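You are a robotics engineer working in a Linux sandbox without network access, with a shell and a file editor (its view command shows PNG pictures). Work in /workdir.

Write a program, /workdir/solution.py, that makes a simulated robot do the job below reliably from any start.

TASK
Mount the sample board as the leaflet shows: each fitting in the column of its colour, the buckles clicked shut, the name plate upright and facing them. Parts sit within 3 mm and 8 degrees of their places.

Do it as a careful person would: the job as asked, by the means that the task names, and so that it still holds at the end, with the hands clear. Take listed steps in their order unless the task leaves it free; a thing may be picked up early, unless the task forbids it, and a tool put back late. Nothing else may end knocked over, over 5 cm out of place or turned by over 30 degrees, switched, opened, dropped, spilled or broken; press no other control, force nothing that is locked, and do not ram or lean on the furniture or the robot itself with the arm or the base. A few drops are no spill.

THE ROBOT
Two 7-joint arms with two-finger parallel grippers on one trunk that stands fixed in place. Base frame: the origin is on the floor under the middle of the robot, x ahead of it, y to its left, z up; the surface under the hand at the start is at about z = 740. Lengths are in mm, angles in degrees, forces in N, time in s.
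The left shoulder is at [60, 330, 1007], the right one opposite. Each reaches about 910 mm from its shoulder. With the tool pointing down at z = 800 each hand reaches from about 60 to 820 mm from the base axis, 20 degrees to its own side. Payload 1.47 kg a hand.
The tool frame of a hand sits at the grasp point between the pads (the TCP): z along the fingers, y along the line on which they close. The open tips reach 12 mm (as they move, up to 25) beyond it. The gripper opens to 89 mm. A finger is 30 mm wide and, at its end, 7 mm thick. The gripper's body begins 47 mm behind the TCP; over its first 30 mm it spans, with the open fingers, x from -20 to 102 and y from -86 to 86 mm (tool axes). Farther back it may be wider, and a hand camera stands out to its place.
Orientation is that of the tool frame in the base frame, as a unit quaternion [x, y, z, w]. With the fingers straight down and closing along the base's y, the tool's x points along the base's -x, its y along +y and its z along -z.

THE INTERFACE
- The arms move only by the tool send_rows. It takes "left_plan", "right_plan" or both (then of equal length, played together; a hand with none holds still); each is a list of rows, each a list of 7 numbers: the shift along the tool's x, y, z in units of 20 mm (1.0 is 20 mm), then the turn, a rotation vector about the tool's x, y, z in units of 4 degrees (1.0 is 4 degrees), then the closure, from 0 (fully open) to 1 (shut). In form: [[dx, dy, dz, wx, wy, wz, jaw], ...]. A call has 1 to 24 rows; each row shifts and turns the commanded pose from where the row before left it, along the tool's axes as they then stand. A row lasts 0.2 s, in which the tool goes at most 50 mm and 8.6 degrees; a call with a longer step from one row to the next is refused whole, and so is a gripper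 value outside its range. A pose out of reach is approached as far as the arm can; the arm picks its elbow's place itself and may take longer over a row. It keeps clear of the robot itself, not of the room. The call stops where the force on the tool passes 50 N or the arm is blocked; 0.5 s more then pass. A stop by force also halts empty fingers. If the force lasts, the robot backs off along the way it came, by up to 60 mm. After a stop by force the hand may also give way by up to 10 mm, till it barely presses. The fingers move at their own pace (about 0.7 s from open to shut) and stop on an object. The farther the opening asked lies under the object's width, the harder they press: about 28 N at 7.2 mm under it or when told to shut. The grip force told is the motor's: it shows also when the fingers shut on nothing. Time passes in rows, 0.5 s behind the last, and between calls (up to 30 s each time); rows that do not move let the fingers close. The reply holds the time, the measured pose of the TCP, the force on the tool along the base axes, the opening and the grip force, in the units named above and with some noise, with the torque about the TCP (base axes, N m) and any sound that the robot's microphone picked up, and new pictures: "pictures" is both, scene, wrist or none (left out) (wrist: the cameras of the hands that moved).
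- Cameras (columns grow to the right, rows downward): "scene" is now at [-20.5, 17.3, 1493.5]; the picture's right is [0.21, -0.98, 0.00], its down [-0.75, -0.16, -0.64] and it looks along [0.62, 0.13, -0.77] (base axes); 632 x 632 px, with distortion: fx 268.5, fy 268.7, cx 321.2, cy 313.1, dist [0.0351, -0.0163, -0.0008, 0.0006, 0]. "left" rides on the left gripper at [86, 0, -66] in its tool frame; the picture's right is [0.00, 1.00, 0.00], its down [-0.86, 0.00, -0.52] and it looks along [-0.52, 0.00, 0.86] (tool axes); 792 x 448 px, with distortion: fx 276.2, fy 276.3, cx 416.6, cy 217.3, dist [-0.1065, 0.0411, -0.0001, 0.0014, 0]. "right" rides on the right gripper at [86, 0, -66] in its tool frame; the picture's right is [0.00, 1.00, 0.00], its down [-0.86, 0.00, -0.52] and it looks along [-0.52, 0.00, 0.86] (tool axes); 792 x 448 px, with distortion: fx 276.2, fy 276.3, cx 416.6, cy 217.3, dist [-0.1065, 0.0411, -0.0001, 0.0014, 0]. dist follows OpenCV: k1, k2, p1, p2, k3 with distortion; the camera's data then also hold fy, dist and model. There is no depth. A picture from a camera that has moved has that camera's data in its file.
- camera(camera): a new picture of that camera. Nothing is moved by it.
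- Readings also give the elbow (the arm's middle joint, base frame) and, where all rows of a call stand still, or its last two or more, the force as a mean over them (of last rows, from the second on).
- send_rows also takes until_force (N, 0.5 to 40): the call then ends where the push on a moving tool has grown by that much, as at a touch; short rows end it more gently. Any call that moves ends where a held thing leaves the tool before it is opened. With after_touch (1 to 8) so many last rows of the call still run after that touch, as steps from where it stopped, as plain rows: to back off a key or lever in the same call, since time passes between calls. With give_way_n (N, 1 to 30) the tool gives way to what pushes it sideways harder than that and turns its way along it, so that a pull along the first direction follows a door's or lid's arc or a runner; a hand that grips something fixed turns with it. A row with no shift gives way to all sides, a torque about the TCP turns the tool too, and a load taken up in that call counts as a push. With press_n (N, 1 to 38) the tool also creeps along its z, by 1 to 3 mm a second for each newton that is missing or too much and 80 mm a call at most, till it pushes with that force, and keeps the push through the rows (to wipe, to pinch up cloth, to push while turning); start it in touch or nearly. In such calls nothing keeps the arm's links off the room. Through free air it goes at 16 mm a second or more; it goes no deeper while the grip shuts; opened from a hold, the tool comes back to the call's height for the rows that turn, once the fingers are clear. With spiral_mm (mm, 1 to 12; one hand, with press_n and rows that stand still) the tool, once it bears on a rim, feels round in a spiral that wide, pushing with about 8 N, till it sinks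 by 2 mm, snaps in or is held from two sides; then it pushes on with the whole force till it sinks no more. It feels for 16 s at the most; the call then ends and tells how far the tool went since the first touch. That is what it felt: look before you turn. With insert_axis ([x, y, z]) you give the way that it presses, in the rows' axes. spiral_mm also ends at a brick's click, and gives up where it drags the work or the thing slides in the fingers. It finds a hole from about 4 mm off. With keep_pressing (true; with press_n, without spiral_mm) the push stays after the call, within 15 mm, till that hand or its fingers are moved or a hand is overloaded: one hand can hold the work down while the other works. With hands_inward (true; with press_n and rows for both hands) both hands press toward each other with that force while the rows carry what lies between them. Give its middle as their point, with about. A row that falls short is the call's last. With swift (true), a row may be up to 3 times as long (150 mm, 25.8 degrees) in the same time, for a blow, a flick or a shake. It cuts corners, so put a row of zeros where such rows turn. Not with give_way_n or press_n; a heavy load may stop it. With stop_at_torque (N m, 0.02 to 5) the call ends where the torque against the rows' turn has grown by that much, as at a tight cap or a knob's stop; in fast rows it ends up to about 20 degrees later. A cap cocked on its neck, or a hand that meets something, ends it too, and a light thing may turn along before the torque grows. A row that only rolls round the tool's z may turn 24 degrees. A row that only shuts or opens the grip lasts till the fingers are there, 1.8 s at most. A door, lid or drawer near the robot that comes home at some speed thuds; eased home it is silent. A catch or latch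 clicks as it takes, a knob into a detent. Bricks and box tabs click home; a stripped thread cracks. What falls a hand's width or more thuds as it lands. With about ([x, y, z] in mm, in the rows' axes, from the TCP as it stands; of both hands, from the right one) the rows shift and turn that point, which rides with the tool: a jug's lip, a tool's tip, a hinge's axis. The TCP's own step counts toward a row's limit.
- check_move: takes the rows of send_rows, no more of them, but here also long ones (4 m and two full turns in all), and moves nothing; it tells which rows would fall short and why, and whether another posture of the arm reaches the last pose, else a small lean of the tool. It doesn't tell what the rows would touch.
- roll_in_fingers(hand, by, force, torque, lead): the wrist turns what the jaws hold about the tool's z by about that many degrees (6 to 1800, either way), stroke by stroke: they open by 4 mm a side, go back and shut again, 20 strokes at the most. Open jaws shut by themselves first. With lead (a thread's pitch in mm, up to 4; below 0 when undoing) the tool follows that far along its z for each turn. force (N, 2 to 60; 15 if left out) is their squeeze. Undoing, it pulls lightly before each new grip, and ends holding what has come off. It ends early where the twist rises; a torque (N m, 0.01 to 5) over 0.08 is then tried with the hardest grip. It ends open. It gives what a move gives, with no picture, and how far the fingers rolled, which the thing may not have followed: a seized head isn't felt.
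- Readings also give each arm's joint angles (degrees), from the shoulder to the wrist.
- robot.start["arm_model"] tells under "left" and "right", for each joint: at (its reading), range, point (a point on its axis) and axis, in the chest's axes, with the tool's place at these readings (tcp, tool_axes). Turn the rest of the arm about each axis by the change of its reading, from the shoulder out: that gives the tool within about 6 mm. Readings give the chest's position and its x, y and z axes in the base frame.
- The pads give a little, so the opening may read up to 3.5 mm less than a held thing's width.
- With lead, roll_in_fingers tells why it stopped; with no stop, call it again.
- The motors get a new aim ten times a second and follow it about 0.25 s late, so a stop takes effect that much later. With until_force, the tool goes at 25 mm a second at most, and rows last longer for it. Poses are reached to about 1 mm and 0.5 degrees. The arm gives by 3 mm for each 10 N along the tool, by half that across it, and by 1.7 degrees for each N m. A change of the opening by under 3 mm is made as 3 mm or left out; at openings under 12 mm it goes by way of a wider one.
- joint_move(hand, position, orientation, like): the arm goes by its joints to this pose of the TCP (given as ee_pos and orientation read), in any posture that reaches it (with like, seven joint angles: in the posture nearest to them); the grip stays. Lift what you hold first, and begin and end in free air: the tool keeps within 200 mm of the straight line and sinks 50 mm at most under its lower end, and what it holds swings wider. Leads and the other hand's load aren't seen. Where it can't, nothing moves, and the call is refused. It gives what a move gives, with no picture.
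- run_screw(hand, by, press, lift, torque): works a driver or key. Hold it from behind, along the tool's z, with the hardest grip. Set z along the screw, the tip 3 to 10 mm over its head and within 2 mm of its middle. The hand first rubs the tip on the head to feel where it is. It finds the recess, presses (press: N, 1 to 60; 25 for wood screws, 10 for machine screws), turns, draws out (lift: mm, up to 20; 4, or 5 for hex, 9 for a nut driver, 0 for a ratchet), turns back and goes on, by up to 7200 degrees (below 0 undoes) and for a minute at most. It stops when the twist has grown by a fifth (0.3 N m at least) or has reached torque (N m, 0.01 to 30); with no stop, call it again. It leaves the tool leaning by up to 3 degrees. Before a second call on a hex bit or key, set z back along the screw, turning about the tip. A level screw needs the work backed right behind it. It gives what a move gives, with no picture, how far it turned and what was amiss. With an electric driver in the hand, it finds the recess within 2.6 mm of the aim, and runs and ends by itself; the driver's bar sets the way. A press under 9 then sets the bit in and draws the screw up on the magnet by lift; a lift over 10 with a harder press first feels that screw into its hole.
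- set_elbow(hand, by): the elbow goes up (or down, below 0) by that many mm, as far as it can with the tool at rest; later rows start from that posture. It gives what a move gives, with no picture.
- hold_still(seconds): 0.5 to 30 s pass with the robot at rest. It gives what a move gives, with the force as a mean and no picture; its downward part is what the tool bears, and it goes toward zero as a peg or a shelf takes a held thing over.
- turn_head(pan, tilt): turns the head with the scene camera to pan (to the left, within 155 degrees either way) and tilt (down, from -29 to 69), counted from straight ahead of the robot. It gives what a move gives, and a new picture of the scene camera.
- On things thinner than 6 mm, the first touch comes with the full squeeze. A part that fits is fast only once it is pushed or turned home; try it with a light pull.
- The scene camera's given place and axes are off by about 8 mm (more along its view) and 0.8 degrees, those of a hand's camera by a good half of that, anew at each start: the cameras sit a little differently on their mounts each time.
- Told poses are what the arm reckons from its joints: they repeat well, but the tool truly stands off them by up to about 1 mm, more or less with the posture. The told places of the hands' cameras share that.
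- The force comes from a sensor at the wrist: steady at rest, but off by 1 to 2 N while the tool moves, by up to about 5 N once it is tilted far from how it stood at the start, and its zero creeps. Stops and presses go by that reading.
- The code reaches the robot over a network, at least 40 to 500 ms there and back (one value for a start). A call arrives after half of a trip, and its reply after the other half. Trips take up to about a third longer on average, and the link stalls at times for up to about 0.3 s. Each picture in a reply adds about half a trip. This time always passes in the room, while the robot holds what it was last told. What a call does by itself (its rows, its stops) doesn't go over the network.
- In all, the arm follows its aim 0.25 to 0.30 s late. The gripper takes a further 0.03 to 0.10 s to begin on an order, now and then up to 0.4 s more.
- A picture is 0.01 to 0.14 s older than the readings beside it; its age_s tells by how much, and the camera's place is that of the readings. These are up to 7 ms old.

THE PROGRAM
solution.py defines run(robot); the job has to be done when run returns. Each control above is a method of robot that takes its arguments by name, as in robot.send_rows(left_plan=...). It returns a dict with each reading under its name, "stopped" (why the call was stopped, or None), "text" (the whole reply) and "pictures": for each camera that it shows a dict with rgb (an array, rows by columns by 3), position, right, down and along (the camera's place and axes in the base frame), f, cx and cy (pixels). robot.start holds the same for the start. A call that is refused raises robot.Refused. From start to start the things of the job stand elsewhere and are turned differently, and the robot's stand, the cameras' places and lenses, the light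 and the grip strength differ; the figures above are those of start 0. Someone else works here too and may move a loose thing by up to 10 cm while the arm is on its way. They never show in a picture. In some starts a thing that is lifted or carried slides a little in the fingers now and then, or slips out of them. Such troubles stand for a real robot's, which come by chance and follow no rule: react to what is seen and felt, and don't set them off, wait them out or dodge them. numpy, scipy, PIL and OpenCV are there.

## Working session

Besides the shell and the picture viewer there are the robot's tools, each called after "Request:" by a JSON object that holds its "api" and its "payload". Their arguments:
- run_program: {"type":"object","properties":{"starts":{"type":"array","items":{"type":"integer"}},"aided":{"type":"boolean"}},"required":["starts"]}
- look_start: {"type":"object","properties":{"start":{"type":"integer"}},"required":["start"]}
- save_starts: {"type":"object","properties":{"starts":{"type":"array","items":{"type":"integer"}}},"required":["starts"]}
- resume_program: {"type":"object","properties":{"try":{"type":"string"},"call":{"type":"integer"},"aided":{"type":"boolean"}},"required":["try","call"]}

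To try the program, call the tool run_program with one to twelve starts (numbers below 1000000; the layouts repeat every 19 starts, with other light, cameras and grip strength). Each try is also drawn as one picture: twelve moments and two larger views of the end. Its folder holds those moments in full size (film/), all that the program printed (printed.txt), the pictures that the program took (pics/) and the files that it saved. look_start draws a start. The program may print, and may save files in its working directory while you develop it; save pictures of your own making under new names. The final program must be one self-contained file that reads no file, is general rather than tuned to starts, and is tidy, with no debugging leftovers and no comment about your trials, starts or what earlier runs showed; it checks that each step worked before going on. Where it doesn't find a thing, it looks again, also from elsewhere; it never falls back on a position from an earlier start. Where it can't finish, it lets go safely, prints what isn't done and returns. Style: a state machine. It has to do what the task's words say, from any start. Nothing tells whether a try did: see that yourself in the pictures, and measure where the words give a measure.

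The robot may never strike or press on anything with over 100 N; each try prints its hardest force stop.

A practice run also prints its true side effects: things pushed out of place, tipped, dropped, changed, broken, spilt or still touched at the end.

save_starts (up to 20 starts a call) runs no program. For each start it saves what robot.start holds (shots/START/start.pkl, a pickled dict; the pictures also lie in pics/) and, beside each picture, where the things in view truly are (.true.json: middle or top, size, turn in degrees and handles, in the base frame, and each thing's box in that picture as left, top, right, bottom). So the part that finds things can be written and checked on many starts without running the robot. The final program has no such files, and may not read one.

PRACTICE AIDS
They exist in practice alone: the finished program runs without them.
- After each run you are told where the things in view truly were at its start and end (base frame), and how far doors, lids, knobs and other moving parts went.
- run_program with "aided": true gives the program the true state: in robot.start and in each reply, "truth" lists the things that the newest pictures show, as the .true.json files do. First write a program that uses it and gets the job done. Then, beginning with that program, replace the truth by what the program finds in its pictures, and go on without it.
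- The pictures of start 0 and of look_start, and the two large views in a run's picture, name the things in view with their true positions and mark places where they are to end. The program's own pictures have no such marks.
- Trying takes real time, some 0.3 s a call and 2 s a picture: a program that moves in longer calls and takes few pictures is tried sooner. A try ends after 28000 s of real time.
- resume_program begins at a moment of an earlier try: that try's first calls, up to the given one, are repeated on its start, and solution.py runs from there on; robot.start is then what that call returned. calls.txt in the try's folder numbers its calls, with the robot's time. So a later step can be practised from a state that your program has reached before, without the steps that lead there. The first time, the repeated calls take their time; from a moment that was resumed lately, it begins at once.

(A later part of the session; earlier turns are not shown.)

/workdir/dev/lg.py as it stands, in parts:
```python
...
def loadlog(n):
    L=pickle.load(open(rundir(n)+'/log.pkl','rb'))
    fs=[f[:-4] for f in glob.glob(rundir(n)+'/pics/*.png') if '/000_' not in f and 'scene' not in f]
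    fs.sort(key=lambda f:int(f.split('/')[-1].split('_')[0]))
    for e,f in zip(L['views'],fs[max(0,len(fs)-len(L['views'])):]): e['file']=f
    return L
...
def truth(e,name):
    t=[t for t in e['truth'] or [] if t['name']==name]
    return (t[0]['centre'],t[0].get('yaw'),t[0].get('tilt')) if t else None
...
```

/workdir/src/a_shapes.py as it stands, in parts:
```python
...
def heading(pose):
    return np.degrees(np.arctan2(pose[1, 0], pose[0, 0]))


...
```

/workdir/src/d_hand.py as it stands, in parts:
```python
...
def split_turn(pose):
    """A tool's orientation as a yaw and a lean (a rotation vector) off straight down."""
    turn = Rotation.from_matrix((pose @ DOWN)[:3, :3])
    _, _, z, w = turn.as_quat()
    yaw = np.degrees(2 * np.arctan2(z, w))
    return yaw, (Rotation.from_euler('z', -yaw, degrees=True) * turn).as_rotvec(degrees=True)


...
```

```bash
cd /workdir && cat src/g_job.py
```

```text
# ---------------------------------------------------------------- the job

SEARCH = [(0, 0), (1.1, 0), (-1.1, 0), (0, 1.1), (0, -1.1),
          (1.1, 1.1), (-1.1, 1.1), (-1.1, -1.1), (1.1, -1.1), (2.3, 0), (-2.3, 0)]
BUCKLE_LENGTH, BUCKLE_MIDDLE = 71.0, 8.5  # closed, and in the plug's frame


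class Job:
    """The state machine. Each state is a method that returns the next one."""

    def __init__(self, robot):
        self.robot = robot
        readings = dict(robot.start)
        self.hands = [Hand(robot, name, readings) for name in ('left', 'right')]
        self.world = World()
        self.planner = Planner(self.world, self.hands)
        self.part = self.move = self.held = None
        self.attempts = {part: 0 for part in self.world.parts}
        self.shunned = {}

    def run(self):
        state = self.clear_arms
        while state:
            state = state()

    # -- shared steps

    def travel(self, hand, goal):
        """Takes a hand up, across and down to goal; true if it got there."""
        for other in self.hands:
            if other is not hand:
                self.park(other)
        return self.cross(hand, goal)

    def cross(self, hand, goal):
        rise = CARRY_Z - hand.aim[2, 3]
        if rise > 1 and not hand.go(raised(hand.aim, min(rise, 25)),
                                    hand.within_reach(raised(hand.aim, rise))):
            return False
        over = hand.within_reach(raised(goal, max(0, CARRY_Z - goal[2, 3])))
        if not all(hand.swing(pose) for pose in self.planner.route(hand, over)):
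            return False
        return norm(difference(goal, over)) < 0.5 or hand.go(goal)

    def park(self, hand):
        if not hand.parked:
            hand.parked = self.cross(hand, hand.resting_pose())

    def nearest_hand(self, point):
        return min(self.hands, key=lambda hand: norm((hand.shoulder - point)[:2]) + 60 * hand.parked)

    def look_at(self, hand, point, height, windings):
        """A view of a point from above, or None if the hand can't get one."""
        pose = self.planner.viewpoint(hand, point, height, windings)
        hand.jaw = 0.0
        return hand.look() if pose is not None and self.travel(hand, pose) else None

    # -- setting up

    def clear_arms(self):
        self.first_views = [hand.view_of(self.robot.start['pictures'][hand.name]) for hand in self.hands]
        for hand in sorted(self.hands, key=lambda hand: -hand.side * hand.aim[1, 3]):
            hand.parked = hand.swing(hand.resting_pose())
        return self.find_board

    def find_board(self):
        top = TABLE_Z + BOARD_THICKNESS
        scene = self.robot.start['pictures']['scene']
        views = self.first_views + [View(scene, told_pose(scene))]
        for pan in (0, 25, -25, None):
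            found = [spot_board(view, top, (520, 0), 330, range(-45, 46, 5)) for view in views]
            board, score = max(found, key=lambda entry: entry[1])
            if score > 0.55:
                self.world.board = board
                return self.calibrate
            if pan is not None:
                scene = self.robot.turn_head(pan=pan, tilt=55)['pictures']['scene']
                views = [View(scene, told_pose(scene))]
        return self.finish

    def touch_board(self, hand):
        """Feels the height of the board's plain field with the finger tips."""
        spot = apply(self.world.board, (-72, 48 * hand.side, 0))
        hand.jaw = 1 - 22 / JAW_SPAN
        self.travel(hand, hand.downward((*spot[:2], CARRY_Z), 30))
        if hand.feel((0, 0, -110), 4, 5):
            hand.go(raised(hand.aim, 5))
            if hand.feel((0, 0, -10), 3, 1):
                hand.correct((0, 0, spot[2] + tip_depth(hand.opening) - hand.tool[2, 3]))

    def calibrate(self):
        """Finds each camera's true mount from views of the board all round."""
        world, views = self.world, []
        for hand, first in zip(self.hands, self.first_views):
            self.touch_board(hand)
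            own, sightings = [], []
            for winding, x, y, height in ((15, -30, 40, 900), (95, -40, -40, 930), (175, -20, 0, 880),
                                          (255, -40, 50, 930), (335, 10, -40, 890)):
                view = self.look_at(hand, apply(world.board, (x, y, 0)), height, [winding])
                if view is None:
                    continue
                yaw = heading(world.board)
                rough, _ = spot_board(view, world.board[2, 3], world.board[:2, 3], 40, yaw + np.arange(-4, 5, 2), 0.7)
                board, share = fit_board(view, rough, view.hand_mask(25), (14, 10, 7, 4, 2.5, 1.5), (15, 1.0))
                own.append(view)
                if share > 0.5:
                    sightings.append((view.tool, inv(view.pose) @ board))
            if len(sightings) < 3:
                return self.finish
            hand.camera, board = solve_camera(sightings, hand.camera, world.board)
            if hand is self.hands[0]:
                world.board = board
            shift = world.board[:3, 3] - board[:3, 3]
            hand.correct(shift)
            first.tool = raised(first.tool, hand.offset[2])
            for view in own + [first]:
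                view.tool = shifted(view.tool, shift)
                view.pose = view.tool @ hand.camera
                world.map_table(view)
                views.append(view)
            world.find_leaflet()
            world.find_clutter()
        for view in views:
            world.observe(view)
        return self.survey

    def unseen_points(self, focus):
        """The middles of those patches of the table that no view has shown sharply, nearest first."""
        world = self.world
        wanted = world.table_top() & ~world.sharp
        wanted &= np.min([norm(CELLS - hand.shoulder * (1, 1, 0) - (0, 0, TABLE_Z), axis=-1)
                          for hand in self.hands], 0) < 860
        if world.leaflet is not None:
            local = apply(inv(world.leaflet), CELLS)
            wanted &= (local[..., 0] < 0) | (np.abs(local[..., 1]) > LEAFLET_HALF_WIDTH + 20)
        share = cv2.blur(wanted.astype(np.float32), (21, 21))
        points = CELLS[::8, ::8][share[::8, ::8] > 0.45]
        return points[np.argsort(norm(points - focus, axis=1))]

    def sweep(self, focus, windings, done):
        """Looks over the table, outward from focus, till done() or all of it has been seen."""
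        for _ in range(30):
            points = self.unseen_points(focus)
            if done() or not len(points):
                break
            view = self.look_at(self.nearest_hand(points[0]), points[0], 950, windings)
            self.world.sharp |= norm(CELLS - points[0], axis=-1) < 90
            if view is not None:
                self.world.map_table(view)
                self.world.observe(view)
                self.world.find_clutter()

    def survey(self):
        for hand in self.hands[::-1]:
            self.sweep(np.array([500, 900 * hand.side, TABLE_Z]), (15, 335, 60),
                       lambda: not np.any(hand.side * self.unseen_points(np.zeros(3))[:, 1] > 0))
        self.world.find_leaflet()
        self.world.find_clutter()
        return self.choose

    # -- one part

    def choose(self):
        """Takes up the leaflet's next part."""
        todo = [part for part in self.world.parts if not part.mounted and self.attempts[part] < 12]
        if not todo:
            return self.finish
        if todo[0] is not self.part:
            self.shunned = {}
            for part in self.world.parts:
                part.trust *= 0.8
        self.part = todo[0]
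        self.attempts[self.part] += 1
        if self.part.pose is None:
            return self.search
        return self.approach if self.part.front_known else self.find_front

    def see_front(self):
        """Looks at the plate or a lock from the side, for its lettering or its cross hole."""
        for hand, pose in self.planner.side_views(self.part):
            if self.part.pose is not None and not self.part.front_known and self.travel(hand, pose):
                self.world.revisit(hand.look(), self.part)

    def find_front(self):
        self.see_front()
        if self.part.pose is None or not (self.part.front_known or self.attempts[self.part] > 2):
            return self.choose
        return self.approach

    def search(self):
        part, world = self.part, self.world
        focus = world.board[:3, 3] if part.last_seen is None else part.last_seen
        world.sharp[:] = False
        turn = self.attempts[part] * 100 % 300
        self.sweep(focus, (15 + turn, 15), lambda: part.pose is not None)
        return self.choose

    def approach(self):
        """Comes over the part and looks at it once more."""
        part, world = self.part, self.world
        for _ in range(4):
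            move = self.move = self.planner.plan(part, self.shunned)
            if move is None:
                self.attempts[part] += 3
                part.lose()
                return self.choose
            hand = move.hand
            tool = part.pose @ move.grip.pose
            hover = hand.within_reach(raised(tool, CARRY_Z - tool[2, 3]))
            hand.jaw = 1 - max(move.opening, 60) / JAW_SPAN
            if not self.travel(hand, hover):
                return self.shun()
            world.revisit(hand.look(), part)
            if part.pose is None:
                return self.choose
            miss = difference(part.pose @ move.grip.pose, tool)
            picked = self.planner.pick(hand, part, part.pose, move.grip, world.obstacles(part))
            if picked and norm(miss[:3]) < 8 and abs(miss[5]) < 12:
                move.opening = picked[1]
                return self.grasp
        return self.choose

    def shun(self):
        key = (self.move.hand, self.move.grip)
        self.shunned[key] = self.shunned.get(key, 0) + 6
        return self.choose

    def holding(self):
        return -4.5 < self.move.hand.opening - self.move.grip.width < 2

    def grasp(self):
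        part, move, hand = self.part, self.move, self.move.hand
        tool = part.pose @ move.grip.pose
        hand.jaw = 1 - move.opening / JAW_SPAN
        above = raised(tool, max(25, part.shape.high[2] - move.grip.pose[2, 3] + 38))
        if not hand.go(hand.within_reach(above)):
            return self.shun()
        if hand.feel(tool[:3, 3] - hand.aim[:3, 3], 5, 3):
            hand.go(hand.within_reach(above))
            return self.shun()
        hand.set_opening(0)
        if not self.holding():
            hand.set_opening(move.opening)
            hand.go(hand.within_reach(above))
            return self.shun()
        self.held = move.grip.settled(inv(hand.tool) @ part.pose)
        note('grasped', hand.opening, move.grip.width, difference(hand.tool @ self.held, part.pose), difference(hand.tool, tool), hand.force)
        note('', hand.look() and '')
        hand.load = apply(self.held, part.shape.points)
        self.world.held = part
        part.pose = None
        return self.carry

    def dropped(self):
        hand = self.move.hand
        print(f'The {self.part.name} slipped out of the fingers.')
        self.world.held = hand.load = None
        self.part.lose()
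        self.part.last_seen = hand.tool[:3, 3]
        return self.choose

    def carry(self):
        part, move, hand = self.part, self.move, self.move.hand
        goal = move.goal
        if move.mounts and part.kind == 'buckle prong':
            goal = goal @ frame(-SLIDE_IN)
        height = HOLDER_HEIGHT[part.kind] + 6 if move.mounts else 6
        tool = raised(goal, height) @ inv(self.held)
        self.travel(hand, hand.within_reach(raised(tool, 20)))
        if self.holding():
            hand.feel(tool[:3, 3] - hand.aim[:3, 3], 5, 4)
        if not self.holding():
            return self.dropped()
        if not move.mounts:
            return self.set_down
        return self.slide_in if part.kind == 'buckle prong' else self.seat

    def sight(self):
        """A view from just above the board, and the board's pose in it."""
        hand = self.move.hand
        view = hand.look()
        board = self.world.sight_board(view, view.cover([apply(hand.tool, hand.load)], 6))
        return view, self.world.board if board is None else board

    def let_go(self, pose):
        hand = self.move.hand
        hand.set_opening(self.move.grip.width + 7 + 2 * (self.part.kind == 'buckle prong'))
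        self.world.held = hand.load = None
        self.part.locate(pose, 1.0)
        hand.go(raised(hand.aim, 25))

    def set_down(self):
        hand = self.move.hand
        bottom = (hand.tool @ self.held)[2, 3]
        hand.feel((0, 0, self.move.goal[2, 3] - bottom - 2), 3, 1.2)
        self.let_go(frame(*(hand.tool @ self.held)[:2, 3], self.move.goal[2, 3], heading(hand.tool @ self.held)))
        return self.choose

    def seat(self):
        """Lowers the part over its holder, trying a little to each side where it meets the rim."""
        part, hand = self.part, self.move.hand
        local = inv(self.world.board) @ self.move.goal
        _, board = self.sight()
        for aside in SEARCH:
            tool = board @ local @ inv(self.held) @ frame(*aside)
            hand.go(raised(tool, HOLDER_HEIGHT[part.kind] + 2.5))
            hand.feel((0, 0, -HOLDER_HEIGHT[part.kind] - 4.5), 3, 1.2)
            note('seated', aside, difference(hand.tool, tool), hand.force, hand.opening)
            if not self.holding():
                return self.dropped()
            if hand.tool[2, 3] - tool[2, 3] < 2:
                self.let_go(self.world.board @ local)
                return self.verify
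            hand.go(raised(tool, HOLDER_HEIGHT[part.kind] + 2.5))
        return self.put_aside

    def put_aside(self):
        """Takes a part that won't go in to a free spot, to be gripped anew."""
        part, move = self.part, self.move
        spot = self.planner.nearest_spot(move.hand, part, move.grip)
        if spot is None:
            return self.finish
        move.goal, move.mounts = spot, False
        return self.carry

    def slide_in(self):
        """Slides the plug along the board into its housing, as far as it goes freely."""
        part, hand = self.part, self.move.hand
        _, board = self.sight()
        forward = board[:3, 0]
        for aside in (0, 1.5, -1.5):
            home = board @ part.place @ frame(0, aside) @ inv(self.held)
            start = shifted(home, -SLIDE_IN * forward)
            hand.go(raised(start, 4))
            hand.feel((0, 0, -6), 2.5, 1.2)
            note('down', difference(hand.tool, start), hand.force)
            hand.go(raised(start, hand.tool[2, 3] - start[2, 3] + 0.7))
            hand.feel(forward * (SLIDE_IN - 2), 3, 2)
            short = (home[:3, 3] - hand.tool[:3, 3]) @ forward
            note('slid', aside, short, difference(hand.tool, home), hand.force)
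            if not self.holding():
                return self.dropped()
            if short < 5:
                self.let_go(self.world.target(part) @ frame(-short))
                return self.click
            hand.feel(forward * (short - SLIDE_IN), 4, 2)
        return self.put_aside

    def click(self):
        """Squeezes the buckle end to end, which leaves the loose board where it is."""
        part, world = self.part, self.world
        tools = [world.target(part) @ frame(BUCKLE_MIDDLE, 0, 2 + tip_depth(BUCKLE_LENGTH), yaw) @ DOWN
                 for yaw in (90, 270)]
        hand, tool = min(((hand, tool) for hand in self.hands for tool in tools if hand.reaches(tool)),
                         key=lambda way: 400 * way[0].parked
                         + abs(way[0].winding(way[1]) - way[0].winding(way[0].aim)))
        self.move.hand = hand
        hand.jaw = 1 - (BUCKLE_LENGTH + 11) / JAW_SPAN
        self.travel(hand, raised(tool, 25))
        stopped = hand.feel((0, 0, -25), 4, 3)
        hand.heard = ''
        if not stopped:
            for w in (68, 65, 62, 0):
                hand.set_opening(w)
                note(w, hand.opening, hand.readings[hand.name + '_grip_force'], hand.force, hand.heard)
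        hand.set_opening(BUCKLE_LENGTH + 10)
        hand.go(raised(hand.aim, 25))
        part.pose = world.target(part)
        return self.verify

    def verify(self):
        """Looks whether the part sits in its place; if not, it counts as loose again."""
        part, hand, world = self.part, self.move.hand, self.world
        hand.go(hand.within_reach(raised(hand.aim, 20)))
        view = hand.look()
        board = world.sight_board(view, False)
        board = world.board if board is None else board
        pose, score = world.refine(view, part, board @ inv(world.board) @ part.pose, 5, board)
        world.record(view, part, world.board @ inv(board) @ pose, 1.0)
        if part.kind == 'name plate':
            part.facing = 0.0
            self.see_front()
        miss = world.misplacement(part)
        note('verify', miss, score, colour_share(view, part, pose), part.facing)
        part.mounted = miss[0] < 2.5 and miss[1] < 5
        return self.choose

    def finish(self):
        for hand in self.hands:
            self.park(hand)
        missing = [part.name for part in self.world.parts if not part.mounted]
        print('Not mounted: ' + ', '.join(missing) if missing else 'The board is mounted.')


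def run(robot):
    Job(robot).run()
```

```bash
cd /workdir && grep -n "def ripple" -A 22 src/e_world.py; ls runs; cat runs/013_start3/printed.txt | sed -n 1,400p | cut -c1-190 | grep -n "orange barrel" | head -60
```

```text
111:def ripple(view, pose, side, z):
112-    """How unevenly bright a band along one face of the plate is."""
113-    y, z = np.meshgrid(np.arange(-44, 44.1, 0.5), z + np.arange(-3, 3.1, 0.5))
114-    pixels = view.project(apply(pose, np.dstack([np.full_like(y, 5 * side), y, z])))
115-    light = cv2.remap(view.rgb[..., :2].sum(2), pixels.astype(np.float32), None, cv2.INTER_LINEAR)
116-    light = gaussian_filter1d(light.mean(0) + 1, 1.5)
117-    return 1.5 * np.median(np.abs(light / gaussian_filter1d(light, 8) - 1))
118-
119-
120-def read_plate(view, pose):
121-    """The plate's pose with its lettering at -x, and how plainly the view shows that."""
122-    side = np.sign(apply(inv(pose), view.pose[:3, 3])[0])
123-    face = apply(pose, [(5 * side, y, z) for y, z in rectangle(-44, 44, 12, 28)])
124-    area = abs(cv2.contourArea(np.float32(view.project(face))))
125-    if area < 700 or not view.lookup(~view.hand_mask(3), face, False).all():
126-        return pose, 0.0
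127-    marks = ripple(view, pose, side, LETTERING_Z)
128-    note('ripple', marks, area)
129-    if 0.02 < marks < 0.06:
130-        return pose, 0.0
131-    return (pose @ frame(yaw=180) if (marks > 0.04) == (side > 0) else pose), 1.0
132-
133-
002_start0
003_start0
004_start0
005_start0
006_start0
007_start0
008_start0
009_start0
010_start0
011_start0
012_start1
012_start2
013_start3
013_start4
013_start5
013_start6
13:    orange barrel lock [ 384.08 -486.91  740.     69.92] 1.001 0.436
68:[124-133] t=276 cpu=1.7 approach orange barrel lock right J=[-22, -9, -4, 149, -1, 40, -92]
70:[133-141] t=299 cpu=1.9 approach orange barrel lock right J=[-23, -9, -3, 149, -1, 40, -91]
72:[141-149] t=320 cpu=1.8 approach orange barrel lock right J=[-22, -10, -4, 150, -1, 40, -92]
74:[149-157] t=342 cpu=1.7 approach orange barrel lock right J=[-21, -10, -5, 150, -1, 40, -92]
76:[157-165] t=363 cpu=1.8 approach orange barrel lock right J=[-21, -9, -5, 149, -1, 40, -93]
78:[165-173] t=385 cpu=1.8 approach orange barrel lock right J=[-21, -9, -5, 150, -1, 40, -92]
80:[173-181] t=407 cpu=1.8 approach orange barrel lock right J=[-20, -9, -6, 149, -1, 40, -90]
82:[181-189] t=428 cpu=1.8 approach orange barrel lock right J=[-21, -9, -5, 150, -1, 40, -92]
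84:[189-197] t=450 cpu=1.9 approach orange barrel lock right J=[-21, -9, -5, 150, -1, 40, -93]
86:[197-205] t=472 cpu=1.8 approach orange barrel lock right J=[-21, -9, -5, 149, -2, 40, -88]
88:[205-213] t=494 cpu=1.8 approach orange barrel lock right J=[-24, -9, -2, 149, 0, 40, -93]
90:[213-221] t=516 cpu=1.8 approach orange barrel lock right J=[-25, -9, -1, 150, 0, 40, -92]
317:Not mounted: name plate, orange barrel lock
```

View /workdir/start0/pics/000_scene.png

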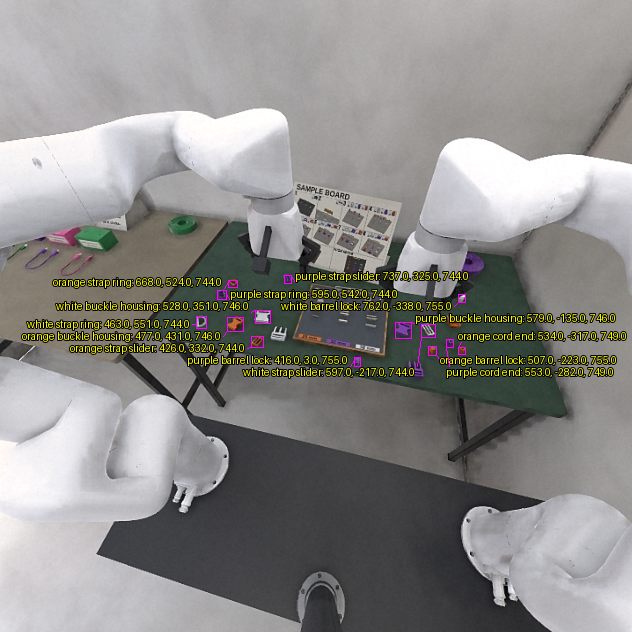

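```bash
cd /workdir && sed -n 60,95p runs/013_start3/printed.txt | cut -c1-200; cat > /tmp/t.py <<'E'
exec(open('/workdir/dev/lg.py').read())
L=loadlog('13.3')
for e in L['views']:
    if e['part']=='orange barrel lock' and e['call']<150:
        p=e['parts']['orange barrel lock'][0]
        print(e['call'],e['state'],e['hand'],e['tool'][:3,3],split_turn(e['tool'])[0],None if p is None else (p[:3,3],heading(p)),truth(e,'orange barrel lock'))
E
python /tmp/t.py
```

```text
[109-113] t=238 cpu=0.0 grasp purple barrel lock right J=[-13, 37, 2, 99, -1, 44, -153]
[113-117] t=244 cpu=0.0 carry purple barrel lock right J=[32, 53, 3, 65, -2, 62, -146]
    board [ 0.06 -0.13  0.16 -0.08 -0.03 -0.15] 0.799
    seated (0, 0) [ 0.5   0.12 -0.48  0.12  0.13  0.29] [0.3 0.1 0.3] 16.0
[117-122] t=251 cpu=0.1 seat purple barrel lock right J=[31, 52, 3, 64, -3, 63, -146]
    board [ 0.19 -0.37 -0.06 -0.01 -0.06 -0.16] 0.844
    verify (np.float64(0.7175167701504477), np.float64(2.923060222744425)) 0.566 0.894 0.6
[122-124] t=253 cpu=0.1 verify purple barrel lock right J=[31, 51, 3, 63, -3, 66, -146]
[124-133] t=276 cpu=1.7 approach orange barrel lock right J=[-22, -9, -4, 149, -1, 40, -92]
    plan RELAY [ 505. -170.  740.] cost 8.72 gripyaw 0 pitch 0 open 28.0 facing 0.6 [ 384.36 -486.68  740.      0.      0.     69.11]
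[133-141] t=299 cpu=1.9 approach orange barrel lock right J=[-23, -9, -3, 149, -1, 40, -91]
    plan RELAY [ 505. -170.  740.] cost 8.72 gripyaw 0 pitch 0 open 28.0 facing 0.6 [ 384.18 -486.79  740.      0.      0.     70.81]
[141-149] t=320 cpu=1.8 approach orange barrel lock right J=[-22, -10, -4, 150, -1, 40, -92]
    plan RELAY [ 505. -170.  740.] cost 8.72 gripyaw 0 pitch 0 open 28.0 facing 0.6 [ 384.02 -486.94  740.      0.      0.     73.08]
[149-157] t=342 cpu=1.7 approach orange barrel lock right J=[-21, -10, -5, 150, -1, 40, -92]
    plan RELAY [ 505. -170.  740.] cost 8.72 gripyaw 0 pitch 0 open 28.0 facing 0.6 [ 384.1  -486.92  740.      0.      0.     71.51]
[157-165] t=363 cpu=1.8 approach orange barrel lock right J=[-21, -9, -5, 149, -1, 40, -93]
    plan RELAY [ 505. -170.  740.] cost 8.72 gripyaw 0 pitch 0 open 28.0 facing 0.6 [ 384.23 -486.91  740.      0.      0.     74.75]
[165-173] t=385 cpu=1.8 approach orange barrel lock right J=[-21, -9, -5, 150, -1, 40, -92]
    plan RELAY [ 505. -170.  740.] cost 8.72 gripyaw 0 pitch 0 open 28.0 facing 0.6 [ 384.25 -486.76  740.      0.      0.     72.69]
[173-181] t=407 cpu=1.8 approach orange barrel lock right J=[-20, -9, -6, 149, -1, 40, -90]
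    plan RELAY [ 505. -170.  740.] cost 8.72 gripyaw 0 pitch 0 open 28.0 facing 0.6 [ 384.27 -486.79  740.      0.      0.     72.78]
[181-189] t=428 cpu=1.8 approach orange barrel lock right J=[-21, -9, -5, 150, -1, 40, -92]
    plan RELAY [ 505. -170.  740.] cost 8.72 gripyaw 0 pitch 0 open 28.0 facing 0.6 [ 384.32 -486.65  740.      0.      0.     70.97]
[189-197] t=450 cpu=1.9 approach orange barrel lock right J=[-21, -9, -5, 150, -1, 40, -93]
    plan RELAY [ 505. -170.  740.] cost 8.72 gripyaw 0 pitch 0 open 28.0 facing 0.6 [ 384.37 -486.68  740.      0.      0.     71.25]
[197-205] t=472 cpu=1.8 approach orange barrel lock right J=[-21, -9, -5, 149, -2, 40, -88]
    plan RELAY [ 505. -170.  740.] cost 8.72 gripyaw 0 pitch 0 open 28.0 facing 0.6 [ 384.46 -486.72  740.      0.      0.     71.56]
[205-213] t=494 cpu=1.8 approach orange barrel lock right J=[-24, -9, -2, 149, 0, 40, -93]
    plan RELAY [ 505. -170.  740.] cost 8.72 gripyaw 0 pitch 0 open 28.0 facing 0.6 [ 384.38 -486.71  740.      0.      0.     67.65]
[213-221] t=516 cpu=1.8 approach orange barrel lock right J=[-25, -9, -1, 150, 0, 40, -92]
    plan RELAY [ 505. -170.  740.] cost 8.72 gripyaw 0 pitch 0 open 28.0 facing 0.6 [ 384.41 -486.75  740.      0.      0.     70.99]
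[221-224] t=521 cpu=0.2 approach white cord end left J=[-3, 44, 3, 73, -2, 63, -150]
    plan mounts cost 0.563 gripyaw 30 pitch 0 open 27.7 facing 0.0 [717.5  341.77 740.     0.     0.     0.  ]
    grasped 14.8 15.7 [ 0.27 -0.46 -0.    0.   -0.    0.  ] [ 0.3  -0.57  0.1   0.22  0.06  0.27] [ 0.5 -0.2  0.8]
     
127 approach right [ 384.03 -486.39  845.09] 70.04974655908272 (array([ 384.45, -486.74,  740.  ]), np.float64(70.19334913443136)) ([384.0, -487.0, 755.0], -22.0, 0)
129 approach right [ 383.83 -486.79  845.29] 246.33119862223344 (array([ 383.75, -486.57,  740.  ]), np.float64(-113.66777143140256)) ([384.0, -487.0, 755.0], -22.0, 0)
131 approach right [ 383.83 -486.89  844.89] 70.62242687926641 (array([ 384.  , -487.01,  740.  ]), np.float64(70.47555239684901)) ([384.0, -487.0, 755.0], -22.0, 0)
133 approach right [ 383.33 -486.69  844.79] 246.7444047696275 (array([ 383.54, -486.77,  740.  ]), np.float64(-113.35890661008277)) ([384.0, -487.0, 755.0], -22.0, 0)
135 approach right [ 384.23 -486.09  844.79] 69.3178724583188 (array([ 384.36, -486.68,  740.  ]), np.float64(69.10893317161968)) ([384.0, -487.0, 755.0], -22.0, 0)
137 approach right [ 384.43 -486.99  844.99] 245.2500711890901 (array([ 383.87, -486.64,  740.  ]), np.float64(-114.50451644538623)) ([384.0, -487.0, 755.0], -22.0, 0)
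139 approach right [ 384.43 -487.09  844.79] 68.39728722492103 (array([ 384.32, -486.97,  740.  ]), np.float64(68.26773113779957)) ([384.0, -487.0, 755.0], -22.0, 0)
141 approach right [ 383.43 -486.89  845.19] 246.01412350923928 (array([ 383.92, -486.86,  740.  ]), np.float64(-113.93036382729761)) ([384.0, -487.0, 755.0], -22.0, 0)
143 approach right [ 384.13 -486.69  844.99] 70.78221502588373 (array([ 384.18, -486.79,  740.  ]), np.float64(70.81196205738492)) ([384.0, -487.0, 755.0], -22.0, 0)
145 approach right [ 383.83 -486.39  845.09] 246.7444047696275 (array([ 383.75, -486.62,  740.  ]), np.float64(-113.2092833202778)) ([384.0, -487.0, 755.0], -22.0, 0)
147 approach right [ 384.23 -486.69  844.89] 73.00656596869845 (array([ 384.16, -486.91,  740.  ]), np.float64(72.88754644082228)) ([384.0, -487.0, 755.0], -22.0, 0)
149 approach right [ 383.63 -486.79  845.09] 246.7444047696275 (array([ 383.79, -486.67,  740.  ]), np.float64(-113.17789635678977)) ([384.0, -487.0, 755.0], -22.0, 0)
```

```bash
cd /workdir && for d in runs/012* runs/013*; do echo $d; grep -E "^    (68|65|62|0) " $d/printed.txt | cut -c1-60 | paste - - - - | tr -s ' ' ; done
cat > solution.py <<'E'
def run(robot):
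    rows=[[0,0,0,0,0,0,1]]*6
    r=robot.send_rows(left_plan=rows,right_plan=rows)
    print('GRIP',r['left_grip_force'],r['right_grip_force'],r['left_width'])
E
```

```text
runs/012_start1
 68 72.0 8.9 [-0.5 0.9 -1.1] 	 65 72.0 16.3 [-0.4 0.9 -0.9] 	 62 71.3 24.5 [-0.3 0.9 -0.2] snap	 0 71.3 24.6 [-0.3 1. -0.2] snap
 68 72.0 8.3 [0.5 0.5 1.4] 	 65 72.0 15.2 [0.7 0.5 1.5] 	 62 70.9 24.4 [0.6 0.7 2.2] snap	 0 70.9 24.6 [0.5 0.5 2.2] snap
 68 72.0 8.3 [-1.7 1.6 1.4] 	 65 72.0 15.5 [-2.4 1.2 2.4] 	 62 70.9 24.9 [-1.9 1.2 2. ] snap	 0 70.9 24.4 [-1.8 1.2 2. ] snap
runs/012_start2
 68 71.9 8.3 [-1. -0.1 1.6] 	 65 71.3 14.1 [-0.4 -0.4 2.3] snap	 62 71.3 26.6 [-0.4 -0.7 2.2] snap	 0 71.3 26.4 [-0.5 -0.7 2.2] snap
 68 71.9 8.0 [ 0. 0.3 -0.1] 	 65 71.9 15.5 [-0.1 0.2 0.3] 	 62 70.7 24.3 [0.1 0. 0.8] snap	 0 70.7 24.5 [0.2 0. 0.9] snap
 68 71.9 8.2 [ 0. 0.2 -0.1] 	 65 71.9 14.8 [0.2 0.1 0.3] 	 62 70.7 24.7 [0.6 0.1 0.8] snap	 0 70.7 24.8 [0.5 0. 0.8] snap
runs/013_start3
 68 72.0 8.1 [-2.7 0.3 1.3] 	 65 72.0 15.4 [-2.8 0.2 1.5] 	 62 70.9 25.1 [-2.3 -0.2 1. ] snap	 0 70.9 24.4 [-2.5 -0.1 0.9] snap
 68 72.0 8.0 [-0.1 0.3 -0.1] 	 65 72.0 15.5 [0. 0.4 0.2] 	 62 70.9 24.2 [0.1 0.4 0.7] snap	 0 70.9 24.4 [0.1 0.3 0.6] snap
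 68 72.0 8.3 [-0.1 0.4 -0.2] 	 65 72.0 15.3 [0. 0.5 0.2] 	 62 71.2 24.4 [0.3 0.2 2.6] snap	 0 71.2 24.8 [0.1 0.2 2.7] snap
runs/013_start4
 68 72.0 8.6 [0. 0.1 0. ] 	 65 72.0 15.3 [-0.1 -0.1 0.2] 	 62 70.8 24.1 [-0.1 0.2 0.8] snap	 0 70.8 24.1 [-0.2 0. 0.6] snap
 68 72.0 8.2 [ 0.8 -0.3 0.1] 	 65 72.0 15.5 [ 0.9 -0.2 0.4] 	 62 70.8 24.6 [ 0.9 -0.2 1.1] snap	 0 70.8 24.1 [ 0.9 -0.2 1. ] snap
 68 72.0 8.2 [ 0.8 -0.1 0.3] 	 65 72.0 15.7 [ 0.8 -0.1 0.4] 	 62 71.2 24.9 [0.9 0. 1. ] snap	 0 71.2 24.6 [ 0.9 -0.1 1. ] snap
runs/013_start5
 68 72.0 8.7 [-0.4 -0.3 0.1] 	 65 72.0 15.9 [-0.3 -0.2 0.4] 	 62 70.9 22.3 [0. 0.1 2.9] snap	 0 70.9 21.7 [ 0. -0.1 2.8] snap
 68 72.0 8.7 [ 0.3 -0.5 0.3] 	 65 72.0 16.1 [ 0.2 -0.6 0.5] 	 62 70.9 22.0 [ 0.3 -0.7 0.3] snap	 0 70.9 28.2 [ 0.3 -0.7 0.4] snap
 68 72.0 8.8 [0.1 0. 0.5] 	 65 72.0 16.1 [0. 0.1 0.7] 	 62 70.9 22.3 [0.1 0. 0.7] snap	 0 70.9 28.1 [-0.1 0. 0.7] snap
runs/013_start6
 68 72.1 8.8 [-0.1 0. 0.5] 	 65 72.1 15.7 [0.4 0.1 1.1] 	 62 71.2 24.9 [0.3 0. 1.5] snap	 0 71.2 24.9 [0.3 0. 1.7] snap
 68 72.1 8.6 [0.1 0.4 0.6] 	 65 72.1 15.9 [0.1 0.4 0.7] 	 62 71.2 25.1 [0.1 0.4 1.4] snap	 0 71.2 24.8 [0.2 0.5 1.4] snap
 68 72.1 8.5 [0.1 0.4 0.5] 	 65 72.1 15.1 [0.3 0.2 0.7] 	 62 70.7 25.1 [0.9 0.1 1.2] snap	 0 70.7 24.7 [0.9 0.3 1.2] snap
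```

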